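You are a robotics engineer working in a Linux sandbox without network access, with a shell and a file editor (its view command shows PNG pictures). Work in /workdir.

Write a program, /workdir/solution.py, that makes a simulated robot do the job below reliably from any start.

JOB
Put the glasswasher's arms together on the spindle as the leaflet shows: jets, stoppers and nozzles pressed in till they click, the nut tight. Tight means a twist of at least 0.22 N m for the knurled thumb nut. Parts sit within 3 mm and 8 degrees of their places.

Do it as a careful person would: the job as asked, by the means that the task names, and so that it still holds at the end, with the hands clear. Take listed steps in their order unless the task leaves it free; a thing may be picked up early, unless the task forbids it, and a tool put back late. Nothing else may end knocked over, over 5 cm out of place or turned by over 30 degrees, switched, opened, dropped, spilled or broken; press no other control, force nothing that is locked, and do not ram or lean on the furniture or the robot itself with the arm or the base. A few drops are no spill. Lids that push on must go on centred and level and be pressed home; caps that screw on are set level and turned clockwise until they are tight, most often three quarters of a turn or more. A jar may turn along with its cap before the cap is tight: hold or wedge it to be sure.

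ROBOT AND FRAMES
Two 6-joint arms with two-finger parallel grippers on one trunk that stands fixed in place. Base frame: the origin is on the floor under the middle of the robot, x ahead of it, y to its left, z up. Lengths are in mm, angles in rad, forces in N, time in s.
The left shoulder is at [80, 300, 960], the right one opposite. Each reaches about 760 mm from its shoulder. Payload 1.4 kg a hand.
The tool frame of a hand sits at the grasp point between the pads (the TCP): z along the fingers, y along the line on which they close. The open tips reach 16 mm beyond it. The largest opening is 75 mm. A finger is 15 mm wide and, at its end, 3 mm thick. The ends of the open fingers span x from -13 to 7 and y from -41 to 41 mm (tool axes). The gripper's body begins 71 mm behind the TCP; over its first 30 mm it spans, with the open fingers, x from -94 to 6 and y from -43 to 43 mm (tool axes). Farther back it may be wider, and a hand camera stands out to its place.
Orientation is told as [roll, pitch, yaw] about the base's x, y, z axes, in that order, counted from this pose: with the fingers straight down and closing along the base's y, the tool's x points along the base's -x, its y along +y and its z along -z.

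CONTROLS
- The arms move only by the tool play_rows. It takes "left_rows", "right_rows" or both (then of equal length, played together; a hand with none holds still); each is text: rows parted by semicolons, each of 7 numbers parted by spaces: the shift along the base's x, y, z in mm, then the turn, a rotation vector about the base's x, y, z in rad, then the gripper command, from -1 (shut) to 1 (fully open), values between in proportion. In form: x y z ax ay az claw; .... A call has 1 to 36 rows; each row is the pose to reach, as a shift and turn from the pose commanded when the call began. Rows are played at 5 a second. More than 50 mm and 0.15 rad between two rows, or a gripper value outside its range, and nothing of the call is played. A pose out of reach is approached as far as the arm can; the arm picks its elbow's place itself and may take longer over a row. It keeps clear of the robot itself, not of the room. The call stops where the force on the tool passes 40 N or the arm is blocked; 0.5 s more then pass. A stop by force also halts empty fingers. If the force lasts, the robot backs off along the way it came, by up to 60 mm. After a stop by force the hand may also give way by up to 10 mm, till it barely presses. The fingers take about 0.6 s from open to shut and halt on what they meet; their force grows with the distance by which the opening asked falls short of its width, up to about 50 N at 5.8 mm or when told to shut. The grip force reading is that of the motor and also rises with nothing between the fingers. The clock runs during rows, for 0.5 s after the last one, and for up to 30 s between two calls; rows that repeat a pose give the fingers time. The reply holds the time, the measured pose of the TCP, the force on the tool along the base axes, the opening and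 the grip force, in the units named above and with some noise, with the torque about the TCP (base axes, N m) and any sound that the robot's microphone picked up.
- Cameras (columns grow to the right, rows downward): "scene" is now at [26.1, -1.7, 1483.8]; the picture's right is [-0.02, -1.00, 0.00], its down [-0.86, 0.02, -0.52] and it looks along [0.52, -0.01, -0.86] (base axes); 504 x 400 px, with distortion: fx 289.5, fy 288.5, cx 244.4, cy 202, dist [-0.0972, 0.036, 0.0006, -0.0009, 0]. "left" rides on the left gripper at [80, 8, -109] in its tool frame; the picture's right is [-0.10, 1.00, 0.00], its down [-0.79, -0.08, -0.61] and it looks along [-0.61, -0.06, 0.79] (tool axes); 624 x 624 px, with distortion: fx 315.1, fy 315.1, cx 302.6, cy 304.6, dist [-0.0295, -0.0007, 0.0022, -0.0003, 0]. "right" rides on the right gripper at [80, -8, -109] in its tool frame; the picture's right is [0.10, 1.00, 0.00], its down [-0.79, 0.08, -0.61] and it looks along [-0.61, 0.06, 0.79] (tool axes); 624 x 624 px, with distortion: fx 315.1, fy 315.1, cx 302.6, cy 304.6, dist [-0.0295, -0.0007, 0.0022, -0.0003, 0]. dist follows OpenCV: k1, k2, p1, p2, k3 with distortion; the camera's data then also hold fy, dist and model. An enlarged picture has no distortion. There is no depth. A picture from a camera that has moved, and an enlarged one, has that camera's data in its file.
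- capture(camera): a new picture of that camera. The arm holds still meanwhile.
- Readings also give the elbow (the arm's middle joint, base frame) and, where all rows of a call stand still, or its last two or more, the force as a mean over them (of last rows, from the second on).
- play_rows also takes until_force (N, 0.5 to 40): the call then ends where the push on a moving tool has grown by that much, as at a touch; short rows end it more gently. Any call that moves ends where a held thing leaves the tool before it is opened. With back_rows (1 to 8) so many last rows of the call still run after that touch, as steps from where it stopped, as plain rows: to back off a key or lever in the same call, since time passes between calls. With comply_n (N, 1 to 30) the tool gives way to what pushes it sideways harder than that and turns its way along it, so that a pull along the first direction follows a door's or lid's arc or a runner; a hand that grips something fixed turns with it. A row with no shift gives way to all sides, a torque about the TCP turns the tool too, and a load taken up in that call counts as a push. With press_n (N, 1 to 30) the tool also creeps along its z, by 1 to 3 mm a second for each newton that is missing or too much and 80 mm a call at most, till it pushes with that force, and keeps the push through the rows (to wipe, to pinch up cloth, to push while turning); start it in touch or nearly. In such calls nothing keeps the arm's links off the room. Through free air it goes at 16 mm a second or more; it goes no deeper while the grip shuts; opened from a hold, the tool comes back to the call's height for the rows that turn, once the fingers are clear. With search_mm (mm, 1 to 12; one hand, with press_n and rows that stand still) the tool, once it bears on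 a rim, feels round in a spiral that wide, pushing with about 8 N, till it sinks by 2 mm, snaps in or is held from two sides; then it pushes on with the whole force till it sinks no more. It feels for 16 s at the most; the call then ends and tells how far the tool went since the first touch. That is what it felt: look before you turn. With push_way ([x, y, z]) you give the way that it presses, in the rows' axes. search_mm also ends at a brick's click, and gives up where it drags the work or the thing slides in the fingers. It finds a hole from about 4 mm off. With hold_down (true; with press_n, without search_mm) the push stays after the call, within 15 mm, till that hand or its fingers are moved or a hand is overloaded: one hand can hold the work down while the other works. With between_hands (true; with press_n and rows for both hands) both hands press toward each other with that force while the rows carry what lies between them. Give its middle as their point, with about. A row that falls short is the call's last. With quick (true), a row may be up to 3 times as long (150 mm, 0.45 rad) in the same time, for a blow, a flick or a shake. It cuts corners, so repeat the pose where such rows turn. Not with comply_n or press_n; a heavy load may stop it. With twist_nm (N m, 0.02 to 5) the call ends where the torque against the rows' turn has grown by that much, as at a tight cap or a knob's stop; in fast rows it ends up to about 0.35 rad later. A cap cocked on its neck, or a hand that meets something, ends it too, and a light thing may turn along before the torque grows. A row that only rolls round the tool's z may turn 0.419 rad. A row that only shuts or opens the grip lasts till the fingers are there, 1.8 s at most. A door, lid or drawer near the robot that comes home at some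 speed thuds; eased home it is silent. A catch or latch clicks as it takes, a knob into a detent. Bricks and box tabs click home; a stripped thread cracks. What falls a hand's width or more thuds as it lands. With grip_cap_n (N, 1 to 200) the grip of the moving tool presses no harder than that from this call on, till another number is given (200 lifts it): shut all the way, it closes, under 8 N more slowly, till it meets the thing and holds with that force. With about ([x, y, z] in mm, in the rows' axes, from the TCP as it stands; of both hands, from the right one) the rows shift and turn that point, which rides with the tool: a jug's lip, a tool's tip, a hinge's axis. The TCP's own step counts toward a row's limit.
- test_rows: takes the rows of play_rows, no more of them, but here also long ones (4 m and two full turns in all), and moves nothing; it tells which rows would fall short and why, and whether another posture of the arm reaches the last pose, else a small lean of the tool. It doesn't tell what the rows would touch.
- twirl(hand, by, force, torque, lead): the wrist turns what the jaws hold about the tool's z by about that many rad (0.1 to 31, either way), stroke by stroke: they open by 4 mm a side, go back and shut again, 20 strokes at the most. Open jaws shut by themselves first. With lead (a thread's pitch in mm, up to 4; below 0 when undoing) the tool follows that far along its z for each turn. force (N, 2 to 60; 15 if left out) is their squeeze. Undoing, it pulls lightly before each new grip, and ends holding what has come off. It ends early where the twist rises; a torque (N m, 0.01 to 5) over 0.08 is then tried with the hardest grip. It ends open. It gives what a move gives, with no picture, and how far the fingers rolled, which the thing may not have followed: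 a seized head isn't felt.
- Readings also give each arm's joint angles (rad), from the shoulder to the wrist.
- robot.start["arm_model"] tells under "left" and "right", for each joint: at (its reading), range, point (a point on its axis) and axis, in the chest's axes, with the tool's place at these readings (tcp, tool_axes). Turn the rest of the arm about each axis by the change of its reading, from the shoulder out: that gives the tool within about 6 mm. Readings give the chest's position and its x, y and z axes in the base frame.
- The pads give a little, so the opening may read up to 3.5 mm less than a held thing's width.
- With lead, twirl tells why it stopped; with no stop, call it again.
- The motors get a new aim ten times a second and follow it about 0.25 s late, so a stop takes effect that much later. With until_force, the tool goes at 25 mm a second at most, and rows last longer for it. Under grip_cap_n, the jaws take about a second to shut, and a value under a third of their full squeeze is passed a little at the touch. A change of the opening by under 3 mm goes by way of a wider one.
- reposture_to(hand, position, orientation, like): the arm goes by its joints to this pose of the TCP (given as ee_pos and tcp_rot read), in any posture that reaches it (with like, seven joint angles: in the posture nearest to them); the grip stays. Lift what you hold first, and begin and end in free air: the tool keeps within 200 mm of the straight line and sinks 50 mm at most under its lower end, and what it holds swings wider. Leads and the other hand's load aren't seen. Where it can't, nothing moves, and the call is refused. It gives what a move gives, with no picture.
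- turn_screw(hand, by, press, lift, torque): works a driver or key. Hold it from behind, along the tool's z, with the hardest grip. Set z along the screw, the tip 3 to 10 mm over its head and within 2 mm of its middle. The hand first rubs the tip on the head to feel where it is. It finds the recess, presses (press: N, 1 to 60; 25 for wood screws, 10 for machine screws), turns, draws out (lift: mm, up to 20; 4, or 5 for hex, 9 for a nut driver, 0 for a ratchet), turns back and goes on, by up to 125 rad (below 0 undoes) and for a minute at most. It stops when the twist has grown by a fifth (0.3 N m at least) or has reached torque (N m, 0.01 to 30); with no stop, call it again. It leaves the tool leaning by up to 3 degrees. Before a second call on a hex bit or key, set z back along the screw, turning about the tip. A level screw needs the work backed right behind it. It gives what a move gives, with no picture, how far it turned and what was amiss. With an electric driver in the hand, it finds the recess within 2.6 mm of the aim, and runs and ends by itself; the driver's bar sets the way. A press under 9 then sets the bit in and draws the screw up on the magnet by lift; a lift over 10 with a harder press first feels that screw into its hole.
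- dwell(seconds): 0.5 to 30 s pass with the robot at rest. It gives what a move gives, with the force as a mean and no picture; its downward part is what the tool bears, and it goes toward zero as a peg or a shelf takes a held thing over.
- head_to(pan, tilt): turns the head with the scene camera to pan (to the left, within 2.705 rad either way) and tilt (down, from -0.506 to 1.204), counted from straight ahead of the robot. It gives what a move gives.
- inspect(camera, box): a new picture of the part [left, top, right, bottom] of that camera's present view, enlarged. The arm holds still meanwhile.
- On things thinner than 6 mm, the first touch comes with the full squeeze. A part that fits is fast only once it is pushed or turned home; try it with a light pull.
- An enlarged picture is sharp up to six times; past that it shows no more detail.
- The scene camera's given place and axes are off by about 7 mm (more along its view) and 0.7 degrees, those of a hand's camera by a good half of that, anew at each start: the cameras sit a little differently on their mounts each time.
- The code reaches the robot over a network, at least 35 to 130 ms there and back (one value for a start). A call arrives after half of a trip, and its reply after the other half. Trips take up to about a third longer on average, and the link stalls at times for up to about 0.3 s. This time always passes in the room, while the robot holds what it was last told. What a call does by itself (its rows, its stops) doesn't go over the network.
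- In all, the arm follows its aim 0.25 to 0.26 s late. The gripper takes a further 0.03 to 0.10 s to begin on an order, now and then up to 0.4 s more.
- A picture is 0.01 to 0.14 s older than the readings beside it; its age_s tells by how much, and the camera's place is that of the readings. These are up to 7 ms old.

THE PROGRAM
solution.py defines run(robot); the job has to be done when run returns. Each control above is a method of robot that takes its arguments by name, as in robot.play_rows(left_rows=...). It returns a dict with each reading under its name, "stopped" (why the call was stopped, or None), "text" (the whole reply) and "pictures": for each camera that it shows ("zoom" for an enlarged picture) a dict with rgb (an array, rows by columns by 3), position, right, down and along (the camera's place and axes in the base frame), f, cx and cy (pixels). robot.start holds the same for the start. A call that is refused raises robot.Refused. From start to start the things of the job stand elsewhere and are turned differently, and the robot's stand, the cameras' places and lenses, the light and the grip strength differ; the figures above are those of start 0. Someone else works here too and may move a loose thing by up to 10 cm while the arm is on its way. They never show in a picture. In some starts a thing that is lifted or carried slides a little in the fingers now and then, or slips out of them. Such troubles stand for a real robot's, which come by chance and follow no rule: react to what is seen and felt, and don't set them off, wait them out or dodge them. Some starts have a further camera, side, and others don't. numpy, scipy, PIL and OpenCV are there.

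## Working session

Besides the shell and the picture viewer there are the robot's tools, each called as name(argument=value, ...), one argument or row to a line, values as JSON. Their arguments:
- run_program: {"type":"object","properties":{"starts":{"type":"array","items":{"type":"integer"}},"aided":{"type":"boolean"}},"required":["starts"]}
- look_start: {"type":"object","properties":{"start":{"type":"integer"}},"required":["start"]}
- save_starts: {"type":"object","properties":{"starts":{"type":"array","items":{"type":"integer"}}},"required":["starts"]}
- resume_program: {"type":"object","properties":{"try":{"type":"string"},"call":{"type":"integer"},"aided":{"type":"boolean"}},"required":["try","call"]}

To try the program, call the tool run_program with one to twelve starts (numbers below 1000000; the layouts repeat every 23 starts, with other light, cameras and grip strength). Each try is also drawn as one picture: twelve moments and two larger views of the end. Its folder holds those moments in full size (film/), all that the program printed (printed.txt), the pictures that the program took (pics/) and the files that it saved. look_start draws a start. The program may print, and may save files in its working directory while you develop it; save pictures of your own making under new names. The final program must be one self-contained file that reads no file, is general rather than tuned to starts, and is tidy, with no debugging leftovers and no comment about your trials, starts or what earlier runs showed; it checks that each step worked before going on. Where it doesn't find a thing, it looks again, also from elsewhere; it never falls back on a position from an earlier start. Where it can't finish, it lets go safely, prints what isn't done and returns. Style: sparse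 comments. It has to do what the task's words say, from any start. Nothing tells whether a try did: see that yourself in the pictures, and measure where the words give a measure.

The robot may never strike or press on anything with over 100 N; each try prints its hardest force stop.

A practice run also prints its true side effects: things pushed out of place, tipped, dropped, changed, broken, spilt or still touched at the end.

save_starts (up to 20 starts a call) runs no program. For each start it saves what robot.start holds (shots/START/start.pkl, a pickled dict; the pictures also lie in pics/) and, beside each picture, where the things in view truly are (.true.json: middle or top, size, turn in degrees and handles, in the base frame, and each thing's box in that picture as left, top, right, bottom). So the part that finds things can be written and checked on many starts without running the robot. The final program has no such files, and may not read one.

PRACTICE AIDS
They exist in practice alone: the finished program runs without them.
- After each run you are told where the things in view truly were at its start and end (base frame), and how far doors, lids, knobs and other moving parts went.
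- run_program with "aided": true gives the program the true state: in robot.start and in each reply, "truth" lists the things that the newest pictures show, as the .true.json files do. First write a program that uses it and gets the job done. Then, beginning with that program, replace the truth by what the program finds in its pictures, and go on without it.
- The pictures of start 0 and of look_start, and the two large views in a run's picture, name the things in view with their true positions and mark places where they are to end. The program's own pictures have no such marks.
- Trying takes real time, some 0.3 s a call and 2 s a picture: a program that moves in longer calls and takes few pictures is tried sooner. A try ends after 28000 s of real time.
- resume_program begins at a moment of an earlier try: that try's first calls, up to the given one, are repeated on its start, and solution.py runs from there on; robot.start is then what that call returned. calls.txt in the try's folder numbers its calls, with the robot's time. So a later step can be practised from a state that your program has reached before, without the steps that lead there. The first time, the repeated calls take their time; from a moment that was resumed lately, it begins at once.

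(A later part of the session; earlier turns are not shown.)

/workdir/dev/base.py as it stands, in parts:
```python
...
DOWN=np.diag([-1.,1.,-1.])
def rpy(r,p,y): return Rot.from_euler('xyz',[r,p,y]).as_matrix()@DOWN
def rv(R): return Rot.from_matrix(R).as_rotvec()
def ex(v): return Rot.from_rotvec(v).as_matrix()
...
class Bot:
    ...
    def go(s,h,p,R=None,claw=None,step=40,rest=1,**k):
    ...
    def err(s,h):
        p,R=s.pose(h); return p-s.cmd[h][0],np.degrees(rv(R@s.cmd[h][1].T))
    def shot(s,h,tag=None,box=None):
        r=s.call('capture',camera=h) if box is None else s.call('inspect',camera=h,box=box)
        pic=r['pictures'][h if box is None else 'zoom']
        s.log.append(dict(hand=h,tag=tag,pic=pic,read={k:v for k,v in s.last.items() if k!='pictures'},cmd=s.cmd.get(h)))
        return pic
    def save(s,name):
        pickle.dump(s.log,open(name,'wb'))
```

```bash
cd /workdir; cat > dev/kin.py <<'EOF'
import numpy as np
from scipy.spatial.transform import Rotation as Rot
from base import rv,ex,rpy,DOWN
J=[0,1,3,4,5,6]
class Kin:
    def __init__(s,m,chest=(0,0,960.)):
        s.at=np.array(m['at'])[J]; s.rng=np.array(m['range'])[J]
        s.pt=np.array(m['point'])[J]+chest; a=np.array(m['axis'])[J]; s.ax=a/np.linalg.norm(a,axis=1)[:,None]
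        s.p=np.array(m['tcp'])+chest; u,_,v=np.linalg.svd(np.array(m['tool_axes']).T); s.R=u@v
    def fk(s,q,jac=False):
        R=np.eye(3); t=np.zeros(3); A=[];P=[]
        for i in range(6):
            A.append(R@s.ax[i]); P.append(R@s.pt[i]+t)
            Ri=ex(s.ax[i]*(q[i]-s.at[i])); t=t+R@(s.pt[i]-Ri@s.pt[i]); R=R@Ri
        p=R@s.p+t; R=R@s.R
        if jac:
            A=np.array(A);P=np.array(P)
            return p,R,np.vstack([np.cross(A,p-P).T,A.T]),A,P
        return p,R
    def ik(s,p,R,q=None,lim=True):
        q=s.at.copy() if q is None else q.copy()
        for i in range(60):
            a,b,Jm,_,_=s.fk(q,True); e=np.r_[p-a,200*rv(R@b.T)]; Jm=Jm*np.r_[1,1,1,200,200,200][:,None]
            if np.linalg.norm(e)<.01: break
            d=np.linalg.solve(Jm.T@Jm+25*np.eye(6),Jm.T@e); d*=min(1,.4/np.abs(d).max()); q=q+d
            if lim: q=np.clip(q,*s.rng.T)
        return q,np.linalg.norm(e)
EOF
cat > /tmp/t.py <<'EOF'
import sys; sys.path.insert(0,'/workdir/dev')
from kin import *; import pickle
np.set_printoptions(precision=3,suppress=True,linewidth=170)
d=pickle.load(open('/workdir/shots/0/start.pkl','rb'))
for h in('left','right'):
    k=Kin(d['arm_model'][h]); q=np.array([0,0,np.pi/2,np.pi/2,np.pi/2,0]); p,R,Jm,A,P=k.fk(q,True); print(p,R,A,P,sep='\n')
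k=Kin(d['arm_model']['left'])
for pitch in(0,-5,-10,-20,-30,-45,15,30,45):
  out=[]
  for z in (755,780,800,830,860,890,920,950,1000):
    ok=[r for r in range(100,800,10) if k.ik(np.array([60+r,300,z]),rpy(0,np.radians(pitch),0))[1]<.1]
    out.append((z,min(ok),max(ok)) if ok else None)
  print(pitch,out)
EOF
python3 /tmp/t.py
```

```text
[ 281.016  299.996 1043.707]
[[-1. -0.  0.]
 [-0.  1.  0.]
 [-0.  0. -1.]]
[[ 0.  0. -1.]
 [-0.  1.  0.]
 [-0.  1. -0.]
 [-0.  1. -0.]
 [ 1.  0.  0.]
 [-0. -0.  1.]]
[[  60.     300.     919.1  ]
 [  80.     299.96   960.   ]
 [  80.033  300.02  1223.966]
 [ 324.986  299.985 1283.984]
 [ 364.5    300.007 1209.976]
 [ 325.012  300.044 1174.681]]
[ 280.936 -299.949 1043.711]
[[-1.  0. -0.]
 [ 0.  1. -0.]
 [ 0. -0. -1.]]
[[ 0.  0.  1.]
 [ 0.  1.  0.]
 [ 0.  1. -0.]
 [ 0.  1.  0.]
 [-1.  0.  0.]
 [-0. -0. -1.]]
[[  60.    -300.     919.1  ]
 [  79.972 -299.94   960.   ]
 [  79.965 -300.016 1224.027]
 [ 325.023 -299.999 1284.003]
 [ 364.511 -299.983 1210.   ]
 [ 324.972 -299.995 1174.702]]
0 [(755, 100, 490), (780, 100, 480), (800, 100, 480), (830, 100, 480), (860, 100, 470), (890, 100, 450), (920, 100, 440), (950, 100, 410), (1000, 100, 350)]
-5 [(755, 100, 510), (780, 100, 500), (800, 100, 500), (830, 100, 500), (860, 100, 490), (890, 100, 480), (920, 100, 460), (950, 100, 440), (1000, 100, 390)]
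-10 [(755, 100, 530), (780, 100, 530), (800, 100, 520), (830, 100, 520), (860, 100, 510), (890, 100, 500), (920, 100, 490), (950, 100, 470), (1000, 100, 430)]
-20 [(755, 140, 570), (780, 130, 570), (800, 100, 570), (830, 100, 560), (860, 100, 550), (890, 100, 540), (920, 100, 530), (950, 100, 520), (1000, 100, 490)]
-30 [(755, 190, 610), (780, 180, 610), (800, 160, 610), (830, 100, 600), (860, 100, 600), (890, 100, 590), (920, 100, 580), (950, 100, 560), (1000, 100, 540)]
-45 [(755, 250, 670), (780, 250, 670), (800, 240, 670), (830, 210, 670), (860, 130, 660), (890, 120, 650), (920, 100, 640), (950, 100, 630), (1000, 100, 610)]
15 [(755, 100, 420), (780, 100, 420), (800, 100, 420), (830, 100, 400), (860, 100, 390), (890, 100, 370), (920, 100, 340), (950, 100, 300), None]
30 [(755, 100, 350), (780, 100, 350), (800, 100, 340), (830, 100, 320), (860, 100, 300), (890, 100, 270), (920, 100, 230), (950, 100, 160), None]
45 [(755, 100, 280), (780, 100, 270), (800, 100, 260), (830, 100, 240), (860, 100, 220), (890, 100, 190), (920, 100, 140), None, None]
```

```bash
cd /workdir; cat > solution.py <<'EOF'
import sys; sys.path.insert(0,'/workdir/dev')
from base import *
from kin import Kin
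def run(robot):
    b=Bot(robot); rng=np.random.default_rng(1)
    for h,sg in(('right',-1),('left',1)):
        k=Kin(robot.start['arm_model'][h]); n=0; q=k.at
        o='left' if h=='right' else 'right'
        b.go(o,[250,-sg*480,1000],rpy(0,0,0))
        while n<36:
            p=np.array([rng.uniform(300,560),sg*rng.uniform(-30,500),rng.uniform(850,980)])
            if np.hypot(p[0]-520,p[1]+50)<230 and p[2]<930: continue
            if np.linalg.norm(p-b.cmd[h][0])>220: continue
            az=np.arctan2(p[1]-sg*300,p[0]-60)
            R=ex([0,0,az+rng.uniform(-1.7,1.7)])@rpy(rng.uniform(-.2,.2),rng.uniform(-.5,.5),0)
            q2,e=k.ik(p,R,q)
            if e>.1 or (np.minimum(q2-k.rng[:,0],k.rng[:,1]-q2)<.05).any(): continue
            p0,R0=b.cmd[h]; w=rv(R@R0.T); qq=q; ok=np.linalg.norm(w)<1.8
            for t in np.linspace(0,1,8)[1:]:
                qq,e=k.ik(p0+(p-p0)*t,ex(w*t)@R0,qq); ok&=e<.1
            if not ok: continue
            q=q2; n+=1
            r=b.go(h,p,R,rest=2)
            print(h,p,*b.err(h),r['right_ft_force'],r['t'],r['stopped'],[x for x in r if 'reach' in x])
            b.shot(h)
        b.go(h,[300,sg*300,1000],rpy(0,0,0))
    b.save('log.pkl')
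EOF
```

```text
(no output)
```

run_program(
  starts=[0],
  aided=true,
)

```text
start 0: the program ran to its end; ended at 210 s after 148 calls; force stops 0; side effects: none; picture: runs/007_start0/film.png
truly, at the start (base frame, mm): plastic wash arm middle [500.0, 148.0, 753.0], turned 8.0 degrees; spacer sleeve middle [442.0, 440.0, 755.0], turned -74.0 degrees; steel rinse arm middle [630.0, 358.0, 751.0], turned 77.0 degrees; bearing bush middle [511.0, 372.0, 746.0], turned -94.0 degrees; bearing bush middle [513.0, 267.0, 746.0], turned 79.0 degrees; knurled thumb nut middle [637.0, -158.0, 749.0], turned -1.0 degrees; yellow wash jet middle [621.0, -502.0, 751.0], turned -176.0 degrees; blue wash jet middle [364.0, -14.0, 751.0], turned -28.0 degrees; blue wash jet middle [359.0, -335.0, 751.0], turned 13.0 degrees; blue wash jet middle [500.0, -256.0, 751.0], turned -88.0 degrees; blue wash jet middle [386.0, -474.0, 751.0], turned 69.0 degrees; yellow wash jet middle [639.0, -398.0, 751.0], turned -26.0 degrees; end stopper middle [456.0, -219.0, 749.0], turned 151.0 degrees; end stopper middle [482.0, -534.0, 749.0], turned 93.0 degrees; red rinse nozzle middle [381.0, -75.0, 751.0], turned -131.0 degrees; red rinse nozzle middle [340.0, -251.0, 751.0], turned -149.0 degrees
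truly, at the end (base frame, mm): plastic wash arm middle [500.0, 148.0, 753.0], turned 8.0 degrees; spacer sleeve middle [442.0, 440.0, 755.0], turned -74.0 degrees; steel rinse arm middle [630.0, 358.0, 751.0], turned 77.0 degrees; bearing bush middle [511.0, 372.0, 746.0], turned -94.0 degrees; bearing bush middle [513.0, 267.0, 746.0], turned 79.0 degrees; knurled thumb nut middle [637.0, -158.0, 749.0], turned -1.0 degrees; yellow wash jet middle [621.0, -502.0, 751.0], turned -176.0 degrees; blue wash jet middle [364.0, -14.0, 751.0], turned -28.0 degrees; blue wash jet middle [359.0, -335.0, 751.0], turned 13.0 degrees; blue wash jet middle [500.0, -256.0, 751.0], turned -88.0 degrees; blue wash jet middle [386.0, -474.0, 751.0], turned 69.0 degrees; yellow wash jet middle [639.0, -398.0, 751.0], turned -26.0 degrees; end stopper middle [456.0, -219.0, 749.0], turned 151.0 degrees; end stopper middle [482.0, -534.0, 749.0], turned 93.0 degrees; red rinse nozzle middle [381.0, -75.0, 751.0], turned -131.0 degrees; red rinse nozzle middle [340.0, -251.0, 751.0], turned -149.0 degrees
] 143.5 None []
left [424.33 458.07 882.95] [-0.23 -5.87  0.65] [-0.67 -1.16  0.55] [-1.2, 0.8, -1.2] 146.2 None []
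left [396.62 427.91 889.35] [ 0.08  0.19 -3.55] [ 0.39  1.25 -1.17] [-0.7, 0.4, -1.1] 148.6 None []
left [444.8  377.4  887.27] [-3.5   0.2   2.23] [-0.12 -0.78 -0.71] [-0.8, 0.6, -0.9] 150.3 None []
left [421.26 331.46 880.49] [-0.96 -0.06  2.71] [ 0.84 -0.75 -1.11] [-0.6, 1.1, -0.2] 152.7 None []
left [463.42 499.69 928.13] [ 0.18 -0.29 -5.73] [-0.33  1.32  0.63] [-1.6, 0.5, 0.0] 155.4 None []
left [378.7  368.52 870.99] [ 3.5  -0.92 -1.99] [-0.69  0.2   0.69] [-1.6, 1.3, -0.8] 157.5 None []
left [426.85 226.21 975.41] [-1.95  3.39  3.49] [ 0.39 -0.6  -0.51] [-1.0, 0.6, 0.4] 160.3 None []
left [417.37 409.42 944.92] [ 0.93  0.38 -3.92] [0.06 1.32 0.76] [0.3, 0.4, -0.5] 162.5 None []
left [509.09 316.57 929.27] [-3.29  2.93  4.73] [ 0.71 -0.45  1.26] [-1.0, 0.5, -1.3] 165.6 None []
left [419.93 393.44 935.27] [ 3.67 -5.14 -5.37] [-0.56  0.5   0.59] [-0.9, 0.7, -1.0] 167.5 None []
left [510.28 199.02 949.62] [-2.08 -3.22  6.98] [-0.54 -0.83 -0.88] [-1.3, 0.8, 0.0] 169.9 None []
left [387.45 227.13 876.03] [ 3.95 -3.23  6.57] [-1.73 -1.38 -0.33] [-0.9, 0.5, -0.1] 172.2 None []
left [313.41 172.31 930.5 ] [2.19 3.09 0.5 ] [0.64 0.07 1.24] [-0.4, 1.1, 0.0] 175.3 None []
left [426.1  207.61 869.14] [-2.5  -4.41  1.06] [-1.19  0.16 -0.99] [-0.8, 1.1, -0.8] 177.2 None []
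left [521.92 292.1  976.91] [ -5.42   1.1  -17.01] [ 0.66  2.85 -0.75] [-1.0, 0.6, -0.1] 181.3 None []
left [542.24 388.4  876.05] [-0.84 -5.    4.35] [-0.56 -0.62  0.54] [-0.5, 1.2, -0.3] 184.5 None []
left [429.57 279.14 919.45] [ 0.53  2.46 -0.65] [0.77 0.7  0.21] [-1.1, 0.1, -1.0] 186.7 None []
left [467.32 323.43 961.03] [-3.42 -0.23  2.97] [ 1.02 -1.05 -0.77] [-0.3, 0.8, -0.9] 188.4 None []
left [482.63 429.91 863.94] [ 0.37 -2.91  5.16] [-0.03 -1.11 -1.  ] [-0.9, 0.5, -0.8] 192.3 None []
left [381.47 415.46 910.89] [-0.97 -1.16 -4.69] [-0.93  0.87  1.18] [-0.5, 0.7, -0.2] 195.2 None []
left [387.77 201.92 888.69] [-5.27  2.88  1.41] [ 0.49 -0.35 -0.52] [-0.4, 0.9, -0.1] 197.5 None []
left [494.94 383.97 852.3 ] [-2.24  2.53  5.6 ] [ 0.86 -1.01  0.61] [-1.0, 0.6, -1.1] 199.9 None []
left [393.05 232.34 891.76] [ 1.15 -1.94 -6.46] [-0.22  0.83 -0.41] [-0.7, 0.6, -0.8] 202.3 None []
left [452.18 361.05 893.68] [-3.08  2.25  2.82] [ 0.95 -0.41  1.14] [0.3, 0.9, -0.4] 204.4 None []
left [443.81 176.41 935.5 ] [ 0.19  2.69 -3.6 ] [ 1.02  0.51 -0.48] [-0.7, 1.0, 0.2] 206.5 None []
```

```bash
cd /workdir; cat > dev/mont.py <<'EOF'
import numpy as np, cv2
def mont(ims,path,cols=4,size=None,labels=None):
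    ims=[np.ascontiguousarray(i if i.ndim==3 else np.dstack([i]*3)).astype(np.uint8) for i in ims]
    if size: ims=[cv2.resize(i,(size,int(size*i.shape[0]/i.shape[1])),interpolation=cv2.INTER_AREA if size<i.shape[1] else cv2.INTER_CUBIC) for i in ims]
    h=max(i.shape[0] for i in ims); w=max(i.shape[1] for i in ims); cols=min(cols,len(ims)); rows=-(-len(ims)//cols)
    W=np.zeros((rows*h,cols*w,3),np.uint8)
    for k,i in enumerate(ims):
        i=i.copy(); cv2.putText(i,str(labels[k] if labels is not None else k),(3,14),0,.5,(255,255,0),1)
        W[k//cols*h:k//cols*h+i.shape[0],k%cols*w:k%cols*w+i.shape[1]]=i
    cv2.imwrite(path,W[...,::-1])
EOF
python3 - <<'EOF'
import sys; sys.path.insert(0,'/workdir/dev')
from mont import *; import pickle
L=pickle.load(open('runs/007_start0/log.pkl','rb'))
mont([l['pic']['rgb'] for l in L[0:72:6]],'/tmp/a.png',4,420)
print(L[5]['read'].keys()); print(L[5]['read']['truth'][-1])
names={}
for l in L:
    for t in l['read']['truth']: names[(t['name'],tuple(t['centre']))]=t
for k,t in names.items():
    if 'wash jet' not in k[0] and 'arm' not in k[0]: print(t)
EOF
```

```text
dict_keys(['stopped', 'text', 't', 'left_ee_pos', 'left_tcp_rot', 'left_ft_force', 'left_torque', 'left_opening', 'left_finger_force', 'left_joint angles', 'left_elbow', 'right_ee_pos', 'right_tcp_rot', 'right_ft_force', 'right_torque', 'right_opening', 'right_finger_force', 'right_joint angles', 'right_elbow', 'chest position', 'chest axes', 'head pan, tilt', 'truth', 'arm_model', "left joints allow a turn about the tool's z of", 'wall', 'left_mean force', 'right_mean force', "right joints allow a turn about the tool's z of", 'taken'])
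{'name': 'red rinse nozzle', 'centre': [340.0, -251.0, 751.0], 'size': [14.0, 14.0, 22.0], 'yaw': -149.0, 'tilt': 0, 'foot_top_z': [740.0, 761.0]}
{'name': 'spacer sleeve', 'centre': [442.0, 440.0, 755.0], 'size': [25.0, 25.0, 30.0], 'yaw': -74.0, 'tilt': 0, 'foot_top_z': [740.0, 770.0]}
{'name': 'bearing bush', 'centre': [511.0, 372.0, 746.0], 'size': [32.0, 32.0, 12.0], 'yaw': -94.0, 'tilt': 0, 'foot_top_z': [740.0, 752.0]}
{'name': 'bearing bush', 'centre': [513.0, 267.0, 746.0], 'size': [32.0, 32.0, 12.0], 'yaw': 79.0, 'tilt': 0, 'foot_top_z': [740.0, 752.0]}
{'name': 'knurled thumb nut', 'centre': [637.0, -158.0, 749.0], 'size': [35.0, 35.0, 19.0], 'yaw': -1.0, 'tilt': 0, 'foot_top_z': [740.0, 759.0]}
{'name': 'end stopper', 'centre': [456.0, -219.0, 749.0], 'size': [21.0, 21.0, 19.0], 'yaw': 151.0, 'tilt': 0, 'foot_top_z': [740.0, 759.0]}
{'name': 'end stopper', 'centre': [482.0, -534.0, 749.0], 'size': [21.0, 21.0, 19.0], 'yaw': 93.0, 'tilt': 0, 'foot_top_z': [740.0, 759.0]}
{'name': 'red rinse nozzle', 'centre': [381.0, -75.0, 751.0], 'size': [14.0, 14.0, 22.0], 'yaw': -131.0, 'tilt': 0, 'foot_top_z': [740.0, 761.0]}
{'name': 'red rinse nozzle', 'centre': [340.0, -251.0, 751.0], 'size': [14.0, 14.0, 22.0], 'yaw': -149.0, 'tilt': 0, 'foot_top_z': [740.0, 761.0]}
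{'name': 'red rinse nozzle', 'centre': [415.0, -298.0, 751.0], 'size': [14.0, 14.0, 22.0], 'yaw': 124.0, 'tilt': 0, 'foot_top_z': [740.0, 761.0]}
```

View /tmp/a.png

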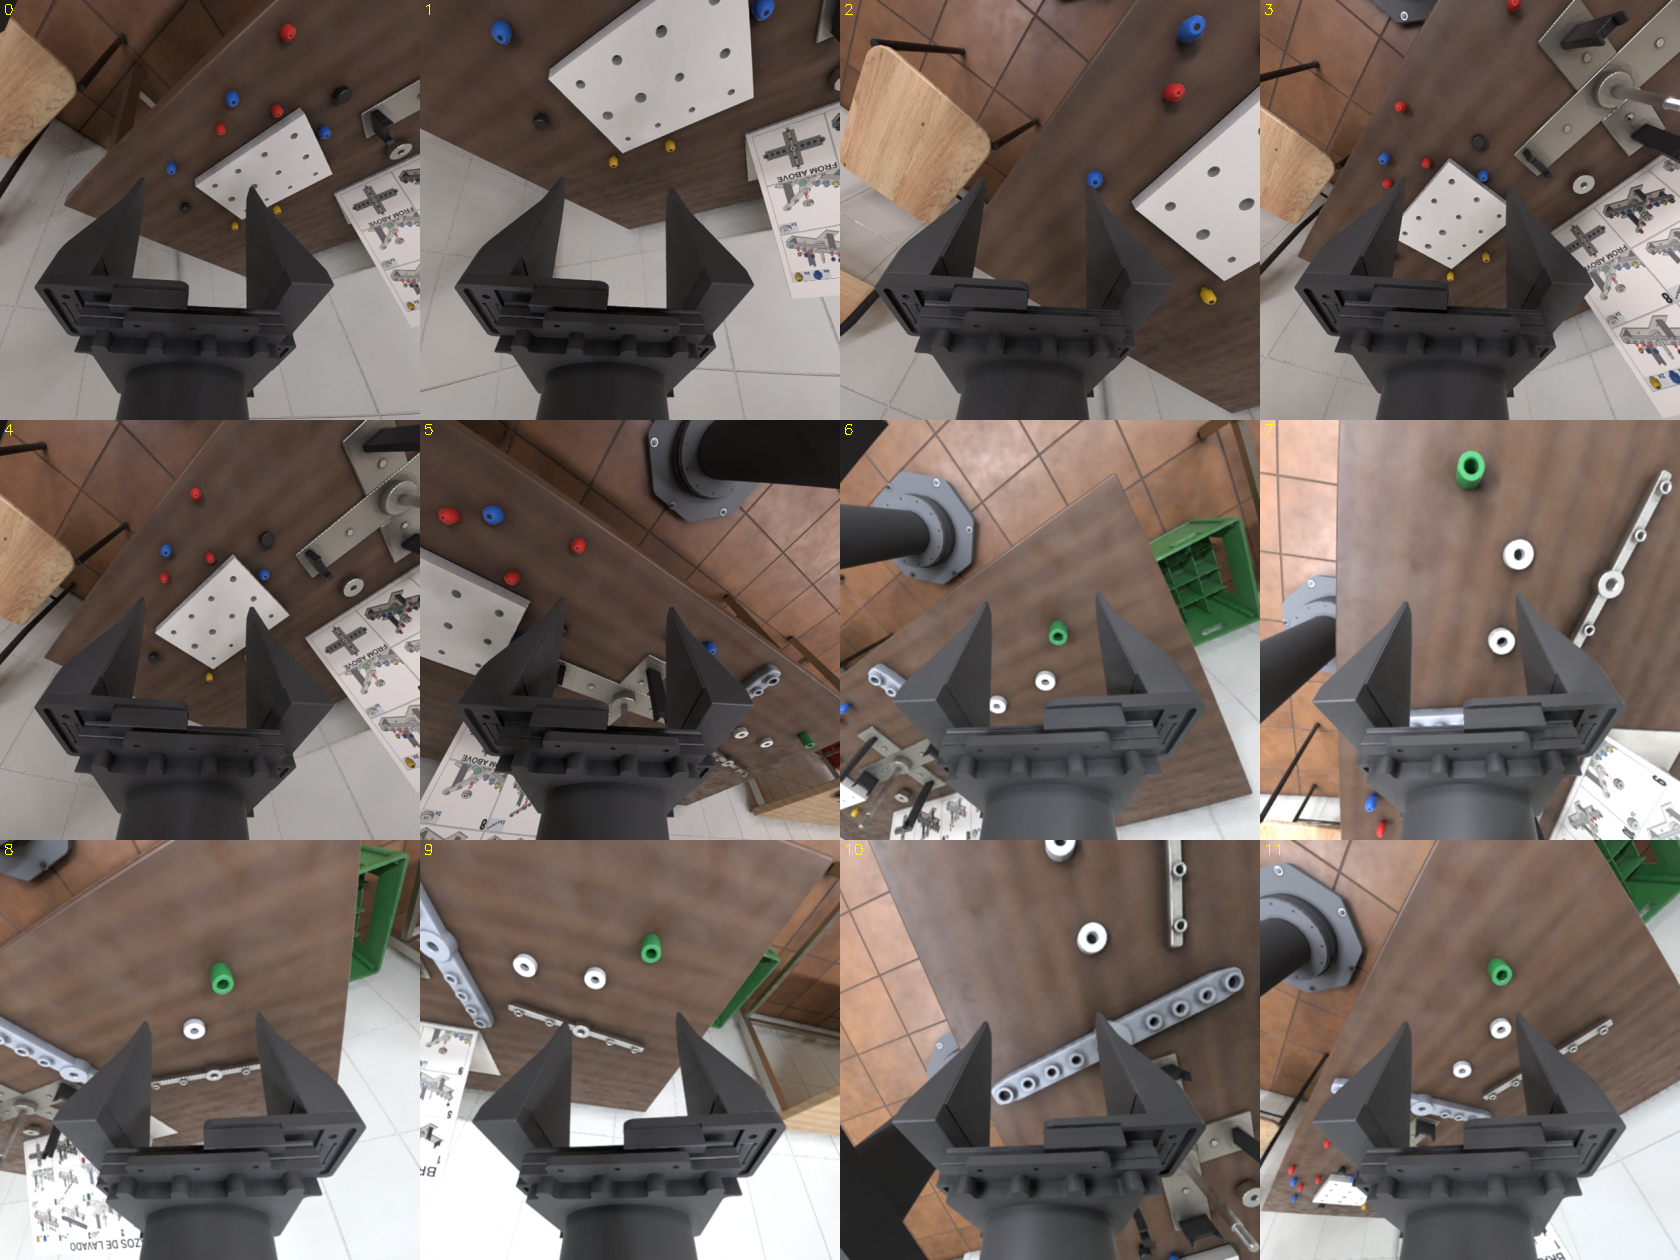

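```bash
cd /workdir; cat > dev/sfm.py <<'EOF'
import numpy as np, cv2, pickle, scipy.sparse as sp
from scipy.sparse.linalg import spsolve
from scipy.sparse.csgraph import connected_components
from base import rv,ex,rpy
def camR(p):
    u,_,v=np.linalg.svd(np.c_[p['right'],p['down'],p['along']]); return u@v
def Kd(p): return np.array([[p['f'],0,p['cx']],[0,p.get('fy',p['f']),p['cy']],[0,0,1.]]),np.array(p.get('dist',np.zeros(5)),float)
def norm(p,uv):
    K,d=Kd(p); return cv2.undistortPoints(np.asarray(uv,float).reshape(-1,1,2),K,d).reshape(-1,2)
def gripmask(ims):
    g=np.array([cv2.GaussianBlur(i,(0,0),1.5).astype(np.float32) for i in ims]); 
    ch=np.abs(g[...,0]-g[...,2])/(g.mean(-1)+10)
    m=((np.percentile(ch,85,axis=0)<.12)&(np.percentile(g.mean(-1),85,axis=0)<140)).astype(np.uint8)
    return cv2.dilate(cv2.morphologyEx(m,cv2.MORPH_OPEN,np.ones((3,3))),np.ones((13,13)))
def tracks(L,masks):
    s=cv2.SIFT_create(2500,contrastThreshold=.015,enable_precise_upscale=True); F=[]
    for l in L:
        k,d=s.detectAndCompute(cv2.cvtColor(l['pic']['rgb'],cv2.COLOR_RGB2GRAY),(1-masks[l['hand']])*255)
        ok=np.array([x.size<14 for x in k]); d=np.sqrt(d/d.sum(1,keepdims=True))
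        F.append((norm(l['pic'],[x.pt for x in k])[ok],d[ok]))
    off=np.cumsum([0]+[len(f[0]) for f in F]); E=[]
    for i in range(len(L)):
        for j in range(i):
            if L[i]['hand']!=L[j]['hand'] and (i+j)%3: continue
            S=F[i][1]@F[j][1].T; b=S.argmax(1); s1=S.max(1); back=S.argmax(0); S[np.arange(len(b)),b]=0
            ok=(np.sqrt(np.maximum(2-2*s1,0))<.78*np.sqrt(2-2*S.max(1)))&(back[b]==np.arange(len(b)))
            a=np.nonzero(ok)[0]; b=b[ok]
            Ri,Rj=camR(L[i]['pic']),camR(L[j]['pic']); t=L[j]['pic']['position']-L[i]['pic']['position']
            u=np.c_[F[i][0][a],np.ones(len(a))]@Ri.T; v=np.c_[F[j][0][b],np.ones(len(a))]@Rj.T
            u/=np.linalg.norm(u,axis=1)[:,None]; v/=np.linalg.norm(v,axis=1)[:,None]
            ok=np.abs(np.cross(u,v)@t)/np.linalg.norm(t)<.12; a,b=a[ok],b[ok]
            if len(a)<14: continue
            _,m=cv2.findEssentialMat(F[i][0][a],F[j][0][b],np.eye(3),cv2.RANSAC,.999,.7/315)
            if m is None or m.sum()<13: continue
            m=m.ravel()>0; E+=list(zip(off[i]+a[m],off[j]+b[m]))
    E=np.array(E); n,lab=connected_components(sp.coo_matrix((np.ones(len(E)),E.T),(off[-1],)*2),directed=False)
    cam=np.repeat(np.arange(len(L)),np.diff(off)); xy=np.vstack([f[0] for f in F])
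    cnt=np.bincount(lab); keep=cnt[lab]>=3
    key=lab*1000+cam; u,c=np.unique(key[keep],return_counts=True); keep&=~np.isin(lab,u[c>1]//1000)
    _,pid=np.unique(lab[keep],return_inverse=True)
    return cam[keep],pid,xy[keep]
def triang(C,R,cam,pid,xy):
    d=np.einsum('nij,nj->ni',R[cam],np.c_[xy,np.ones(len(xy))]); d/=np.linalg.norm(d,axis=1)[:,None]
    M=np.eye(3)-d[:,:,None]*d[:,None]; n=pid.max()+1; A=np.zeros((n,3,3));b=np.zeros((n,3))
    np.add.at(A,pid,M); np.add.at(b,pid,np.einsum('nij,nj->ni',M,C[cam])); return np.linalg.solve(A+1e-9*np.eye(3),b[...,None])[...,0]
def skew(v):
    z=np.zeros(v.shape[:-1]); x,y,w=np.moveaxis(v,-1,0); return np.stack([z,-w,y,w,z,-x,-y,x,z],-1).reshape(v.shape[:-1]+(3,3))
def ba(C,R,X,cam,pid,xy,anch=None,its=(20,10,5,3,2,1.5,1,1,.7,.7,.5,.5,.5,.5,.5),prior=(20.,.1)):
    C0,R0=C.copy(),R.copy(); nc=len(C); C=C.copy();R=R.copy();X=X.copy()
    for sc in its:
        d=X[pid]-C[cam]; pc=np.einsum('nji,nj->ni',R[cam],d); z=np.maximum(pc[:,2],20); r=315*(pc[:,:2]/z[:,None]-xy)
        w=1/np.sqrt(1+(r**2).sum(1)/sc**2)/.3*(pc[:,2]>30)
        P=np.zeros((len(z),2,3)); P[:,0,0]=P[:,1,1]=315/z; P[:,:,2]=-315*pc[:,:2]/z[:,None]**2
        P=P@R[cam].transpose(0,2,1)*w[:,None,None]; Jb=np.concatenate([-P,P@skew(d),P],2)
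        col=np.c_[cam[:,None]*6+np.arange(6),nc*6+pid[:,None]*3+np.arange(3)]
        Jm=sp.csr_matrix((Jb.ravel(),np.repeat(col,2,0).ravel(),np.arange(0,18*len(z)+1,9)),(2*len(z),nc*6+3*len(X)))
        D=np.r_[np.tile([prior[0]**-2]*3+[prior[1]**-2]*3,nc),np.full(3*len(X),1e-5)]
        g=np.zeros(len(D)); g[:nc*6]=np.c_[C-C0,rv(R@R0.transpose(0,2,1))].ravel()*D[:nc*6]
        if anch:
            for i,(p,s) in anch.items(): D[nc*6+3*i:nc*6+3*i+3]=np.array(s)**-2.; g[nc*6+3*i:nc*6+3*i+3]=(X[i]-p)/np.array(s)**2
        H=(Jm.T@Jm+sp.diags(D)).tocsr(); g+=Jm.T@(r*w[:,None]).ravel()
        k=nc*6; B=H[:k,k:]; V=H[k:,k:].tobsr((3,3)); V=sp.bsr_matrix((np.linalg.inv(V.data),V.indices,V.indptr))
        BV=B@V; S=(H[:k,:k]-BV@B.T).toarray(); dc=-np.linalg.solve(S,g[:k]-BV@g[k:]); dx=-V@(g[k:]+B.T@dc)
        dc=dc.reshape(-1,6); C+=dc[:,:3]; R=ex(dc[:,3:])@R; X+=dx.reshape(-1,3)
    return C,R,X,np.linalg.norm(r,axis=1),np.sqrt(np.diag(np.linalg.inv(S))).reshape(-1,6)
EOF
cat > /tmp/t.py <<'EOF'
import sys; sys.path.insert(0,'/workdir/dev')
from sfm import *; from mont import *
L=pickle.load(open('runs/007_start0/log.pkl','rb'))
masks={h:gripmask([l['pic']['rgb'] for l in L if l['hand']==h]) for h in('left','right')}
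mont([m*255 for m in masks.values()],'/tmp/a.png',2,300)
cam,pid,xy=tracks(L,masks); print(len(cam),pid.max(),np.bincount(cam))
pickle.dump((masks,cam,pid,xy),open('/tmp/tr.pkl','wb'))
C0=np.array([l['pic']['position'] for l in L]); R0=np.array([camR(l['pic']) for l in L])
X=triang(C0,R0,cam,pid,xy)
C,R,X,r,sd=ba(C0,R0,X,cam,pid,xy)
print(np.percentile(r,[50,80,90,95]))
for i in range(0,len(L),4): print(i,C[i]-C0[i],np.degrees(rv(R[i]@R0[i].T)),np.degrees(rv(R0[i].T@R[i])),sd[i,:3],np.degrees(sd[i,3:]))
pickle.dump((C,R,X,r),open('/tmp/ba.pkl','wb'))
EOF
time python3 /tmp/t.py
```

```text
13348 2700 [199 343 264 186 201 121 159 192 233 282  20  27 263 106 227 243 203 161 389 278 209 304  48 198 371 309   0 140 156 208 166 174 140   8 304 169 174 117 131  77 137 231
 144 136 156  67 241  91 179 179  73  83 180 197 189 286 215 254 222 128  40 225 105 332 328 136 133 302  98 177 221 363]
[ 0.23  0.74  2.12 43.  ]
0 [0.01 1.   1.78] [-0.22 -1.49  2.54] [-1.04  2.56 -1.03] [2.84 2.85 2.9 ] [0.28 0.44 0.28]
4 [3.7  2.21 2.29] [-0.05 -1.65  2.53] [-0.88  2.73 -0.93] [3.14 3.13 3.07] [0.28 0.44 0.28]
8 [-1.35 -7.06  0.6 ] [-0.08 -1.23  2.26] [-0.85  1.24 -2.09] [2.85 2.88 2.87] [0.27 0.44 0.28]
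12 [5.7  2.23 0.81] [ 0.23 -2.12  1.96] [-1.34  2.47 -0.72] [3.09 3.12 3.05] [0.28 0.44 0.28]
16 [-1.36 -3.65  0.52] [ 0.55 -1.14  2.02] [-1.12  1.   -1.86] [2.82 2.85 2.8 ] [0.27 0.44 0.28]
20 [3.81 3.58 4.06] [-0.19 -1.62  2.63] [-0.05  3.06 -0.48] [2.92 2.9  2.86] [0.28 0.44 0.28]
24 [-0.2   3.43  2.1 ] [ 0.15 -1.57  2.42] [-0.88  2.47 -1.21] [2.68 2.61 2.6 ] [0.27 0.44 0.28]
28 [-1.94 -2.27 -0.46] [ 0.9  -1.35  1.98] [-1.5   1.16 -1.72] [2.69 2.67 2.69] [0.27 0.44 0.28]
32 [ 1.32 -3.65  0.85] [-0.22 -1.69  2.31] [-1.24  1.42 -2.16] [3.49 3.47 3.43] [0.27 0.44 0.28]
36 [ 0.36  1.53 -2.46] [-0.56  1.74 -2.5 ] [ 1.36 -2.28  1.6 ] [3.35 3.39 3.35] [0.27 0.44 0.28]
40 [ 1.93  2.05 -1.53] [-0.82  1.25 -2.65] [ 0.93 -1.66  2.36] [2.94 2.97 2.97] [0.28 0.44 0.28]
44 [3.92 0.2  2.14] [ 1.15  1.56 -2.35] [ 1.47 -1.66  2.09] [2.69 2.72 2.68] [0.27 0.44 0.28]
48 [-4.19  0.58 -0.64] [ 1.09  1.87 -2.45] [ 1.97 -1.74  1.95] [3.14 3.19 3.19] [0.27 0.44 0.28]
52 [-2.94  2.31  0.15] [ 1.11  1.73 -2.13] [ 1.68 -1.37  2.02] [2.92 2.96 2.99] [0.27 0.44 0.28]
56 [ 2.54 -4.   -3.01] [ 0.83  1.28 -2.74] [ 1.   -2.91  0.6 ] [3.24 3.29 3.21] [0.28 0.44 0.28]
60 [  7.28 -10.49   0.8 ] [ 2.02  1.73 -2.51] [ 1.37 -2.79  1.92] [2.51 2.5  2.49] [0.28 0.44 0.28]
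64 [ 2.32 -2.94 -1.49] [ 1.47  0.68 -2.63] [ 1.32 -2.69  0.7 ] [3.1  3.13 3.07] [0.27 0.44 0.28]
68 [ 2.08  0.62 -1.52] [ 0.75  1.11 -2.57] [ 1.5  -2.18  1.2 ] [3.2  3.25 3.18] [0.28 0.44 0.28]
real	1m43.540s
user	2m38.877s
sys	0m3.365s
```

```bash
cd /workdir; cat >> dev/sfm.py <<'EOF'
def anchors(L,C,R,masks,truth):
    out=[]
    for i,l in enumerate(L):
        im=l['pic']['rgb'].astype(float)+12; r,g,b=np.moveaxis(im,-1,0)
        ms={'blue':(b>1.5*r)&(b>1.15*g),'red ':(r>2.1*g)&(r>2*b),'yell':(g>1.8*b)&(r>g)&(r<1.7*g),'spac':(g>1.35*r)&(g>1.15*b)}
        for k,m in ms.items():
            m=cv2.morphologyEx(m.astype(np.uint8),cv2.MORPH_CLOSE,np.ones((3,3)))
            for c in cv2.findContours(m,cv2.RETR_EXTERNAL,cv2.CHAIN_APPROX_NONE)[0]:
                c=cv2.convexHull(c); M=cv2.moments(c)
                if M['m00']<40 or c.min()<2 or c.max()>621 or masks[l['hand']][c[:,0,1],c[:,0,0]].any(): continue
                xy=norm(l['pic'],[M['m10']/M['m00'],M['m01']/M['m00']])[0]
                for j,t in enumerate(truth):
                    if t['name'][:4]!=k: continue
                    pc=(np.array(t['centre'])-C[i])@R[i]
                    if pc[2]>0 and np.linalg.norm(pc[:2]-xy*pc[2])<14: out.append((i,j,xy))
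    return out
def solve(path):
    import os
    L=pickle.load(open(path+'/log.pkl','rb'))
    if os.path.exists(path+'/tr.pkl'): masks,cam,pid,xy=pickle.load(open(path+'/tr.pkl','rb'))
    else:
        masks={h:gripmask([l['pic']['rgb'] for l in L if l['hand']==h]) for h in set(l['hand'] for l in L)}
        cam,pid,xy=tracks(L,masks); pickle.dump((masks,cam,pid,xy),open(path+'/tr.pkl','wb'))
    C0=np.array([l['pic']['position'] for l in L]); R0=np.array([camR(l['pic']) for l in L])
    C,R,X,r,sd=ba(C0,R0,triang(C0,R0,cam,pid,xy),cam,pid,xy)
    truth=list({(t['name'],tuple(t['centre'])):t for l in L for t in l['read']['truth']}.values())
    A=anchors(L,C,R,masks,truth); n=len(X)
    ok=r<2; cam,pid,xy=cam[ok],pid[ok],xy[ok]
    cam=np.r_[cam,[a[0] for a in A]]; pid=np.r_[pid,[n+a[1] for a in A]]; xy=np.r_[xy,[a[2] for a in A]]
    T=np.array([t['centre'] for t in truth]); T[:,2]+=[0 if 'spac' in t['name'] else .5 for t in truth]; X=np.r_[X,T]
    C,R,X,r,sd=ba(C,R,X,cam,pid,xy,{n+j:(T[j],[.35,.35,.5]) for j in range(len(T))},its=(5,3,2,1,1,.7,.5,.5,.5,.5,.5),prior=(100,1))
    for j in sorted(set(a[1] for a in A)): print(truth[j]['name'],X[n+j]-T[j],(pid==n+j).sum(),np.median(r[pid==n+j]))
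    pickle.dump((C,R,X,sd),open(path+'/ba.pkl','wb'))
    return L,C,R,X,sd
EOF
cp /tmp/tr.pkl runs/007_start0/tr.pkl
cat > /tmp/t.py <<'EOF'
import sys; sys.path.insert(0,'/workdir/dev')
from sfm import *
L,C,R,X,sd=solve('runs/007_start0')
print(np.median(sd,0)*[1,1,1,57,57,57])
EOF
time python3 /tmp/t.py
cat > dev/fit.py <<'EOF'
import sys; sys.path.insert(0,'/workdir/dev')
from sfm import *; from kin import *
def feats(path,start):
    L=pickle.load(open(path+'/log.pkl','rb')); C,R,X,sd=pickle.load(open(path+'/ba.pkl','rb'))
    am=L[0]['read']['arm_model']; out={}
    for h in('right','left'):
        k=Kin(am[h]); rows=[]; qp=k.at
        for i,l in enumerate(L):
            if l['hand']!=h: continue
            q=np.array(l['read'][h+'_joint angles'])[J]; p,Rt,Jm,A,P=k.fk(q,True); c=l['pic']['position']; R0=camR(l['pic'])
            Jc=np.vstack([np.cross(A,c-P).T,A.T]); Jmnt=np.zeros((6,6)); Jmnt[:3,:3]=Jmnt[3:,3:]=Rt
            # gravity moments of unit masses
            pts=[(P[1]+P[2])/2,(P[2]+P[3])/2,(P[3]+P[5])/2,p-Rt@[44,0,110]]; m=[1.4,1.1,.8,.9]; first=[1,2,4,5]
            tau=np.array([sum(mm*9.81*np.cross(x-P[j],[0,0,-1])@A[j]/1000 for x,mm,f in zip(pts,m,first) if f>=j) for j in range(6)])
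            e=np.r_[C[i]-c,rv(R[i]@R0.T)]
            rows.append(dict(q=q,dq=q-qp,Jc=Jc,Jm=Jmnt,tau=tau,e=e,sd=sd[i],fk=p-l['read'][h+'_ee_pos'],l=l,c=c)); qp=q
        out[h]=rows
    return out
if __name__=='__main__':
    np.set_printoptions(precision=2,suppress=True,linewidth=200)
    F=feats(sys.argv[1],0)
    for h,rows in F.items():
        rows=[r for r in rows if r['sd'][:3].max()<1.0]
        print(h,len(rows),'fk',np.abs([r['fk'] for r in rows]).max(0))
        W=np.r_[1,1,1,300,300,300]
        def run(name,f,show=True):
            A=np.vstack([f(r)*W[:,None] for r in rows]); b=np.concatenate([r['e']*W for r in rows])
            x=np.linalg.solve(A.T@A+1e-3*np.eye(A.shape[1]),A.T@b); res=(b-A@x).reshape(-1,6)/W
            print(name,'rms',res.std(0)*[1,1,1,57.3,57.3,57.3],'\n   ',x); return res
        D=np.pi/180
        base=lambda r:np.c_[r['Jc']*D,r['Jm']*[1,1,1,D,D,D]]
        run('off',base)
        res=run('+tau',lambda r:np.c_[base(r),(r['Jc']*r['tau']*D)[:,1:5]])
        run('+tau+dir',lambda r:np.c_[base(r),(r['Jc']*r['tau']*D)[:,1:5],r['Jc']*np.sign(r['dq'])*D])
        run('+tau+sgn',lambda r:np.c_[base(r),(r['Jc']*r['tau']*D)[:,1:5],(r['Jc']*np.tanh(r['tau']/.05)*D)[:,3:]])
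        run('+tau+gain',lambda r:np.c_[base(r),(r['Jc']*r['tau']*D)[:,1:5],r['Jc']*(r['q']-[0,.8,.8,1.2,1.57,0])*D])
EOF
python3 dev/fit.py runs/007_start0
```

```text
spacer sleeve [0.23 0.16 0.36] 25 0.49232353386173067
yellow wash jet [-0.25  0.19 -0.06] 19 0.2778433979095164
blue wash jet [-0.2  -0.09  0.12] 18 0.19629851325161699
blue wash jet [ 0.06 -0.11  0.66] 25 0.22433750296173094
blue wash jet [-0.05 -0.03  0.64] 33 0.40413701360927873
blue wash jet [ 0.12 -0.01  0.69] 21 0.21285850665645178
yellow wash jet [ 0.18  0.22 -0.35] 25 0.2490065282586786
red rinse nozzle [-0.06 -0.08 -0.85] 16 0.1480637333131294
red rinse nozzle [ 0.14 -0.19 -0.84] 22 0.17100549127580944
red rinse nozzle [-0.18 -0.06 -0.38] 30 0.17191922591173064
[0.53 0.34 0.43 0.04 0.1  0.03]
right 35 fk [0.59 0.58 0.63]
off rms [0.79 1.11 1.32 0.33 0.23 0.18] 
    [ -0.22  -1.17   2.12  -2.55  -0.72  18.29   2.01 -38.24  -6.67  -0.14  -0.   -19.62]
+tau rms [0.78 1.2  0.75 0.34 0.15 0.17] 
    [ -0.24  -1.79   2.52  -2.26  -0.74  18.48   2.09 -38.61  -5.01  -0.12  -0.03 -19.82   0.06  -0.13   0.83   0.4 ]
+tau+dir rms [0.72 1.23 0.68 0.33 0.15 0.08] 
    [ -0.2   -1.77   2.84  -2.41  -0.73  16.42   2.34 -34.24  -5.68  -0.11  -0.03 -17.72   0.06  -0.16   0.84   0.1   -0.08  -0.08  -0.09  -0.01  -0.06  -0.07]
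+tau+sgn rms [0.77 1.27 0.69 0.29 0.13 0.17] 
    [ -0.23  -1.75   2.54  -2.24  -0.76  17.16   2.24 -35.74  -4.96  -0.15  -0.07 -18.49   0.06  -0.13   0.59  -2.96   0.1    0.56   1.25]
+tau+gain rms [0.67 0.96 0.7  0.34 0.15 0.2 ] 
    [ -0.19  -2.16   3.71  -2.37  -0.73  13.9    2.94 -28.68  -5.47  -0.14  -0.02 -15.22   0.09  -0.29   1.05   0.77   0.23  -0.49  -0.3    0.14   0.28  -0.12]
left 36 fk [0.81 0.63 0.91]
off rms [1.17 1.32 0.95 0.26 0.21 0.19] 
    [ 0.98  0.62 -0.29  0.63  1.83 35.26 -6.21 84.88 -2.15  0.52 -0.31 37.86]
+tau rms [1.04 1.32 0.73 0.23 0.14 0.18] 
    [ 0.97  1.12 -1.55  0.78  1.83 30.98 -5.62 75.47 -1.47  0.51 -0.33 33.61 -0.05  0.19  0.4   0.72]
+tau+dir rms [1.   0.9  0.71 0.2  0.14 0.08] 
    [ 0.95  1.18 -1.8   0.8   1.81 23.44 -4.55 59.04 -1.65  0.48 -0.31 26.09 -0.05  0.22  0.37  0.12 -0.14 -0.    0.04  0.   -0.15 -0.12]
+tau+sgn rms [1.04 1.33 0.72 0.23 0.14 0.18] 
    [ 0.97  1.12 -1.58  0.77  1.82 30.78 -5.57 75.01 -1.48  0.52 -0.32 33.41 -0.05  0.2   0.41  0.14 -0.01  0.1   3.64]
+tau+gain rms [1.   1.03 0.76 0.2  0.15 0.18] 
    [  0.98   2.66  -3.11   0.82   1.84  21.36  -4.26  54.77  -1.56   0.47  -0.35  24.    -0.17   0.43   0.13 -33.27  -0.35   1.09   0.23  -0.2  -20.89  -0.04]
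real	0m7.702s
user	0m7.171s
sys	0m0.574s
```

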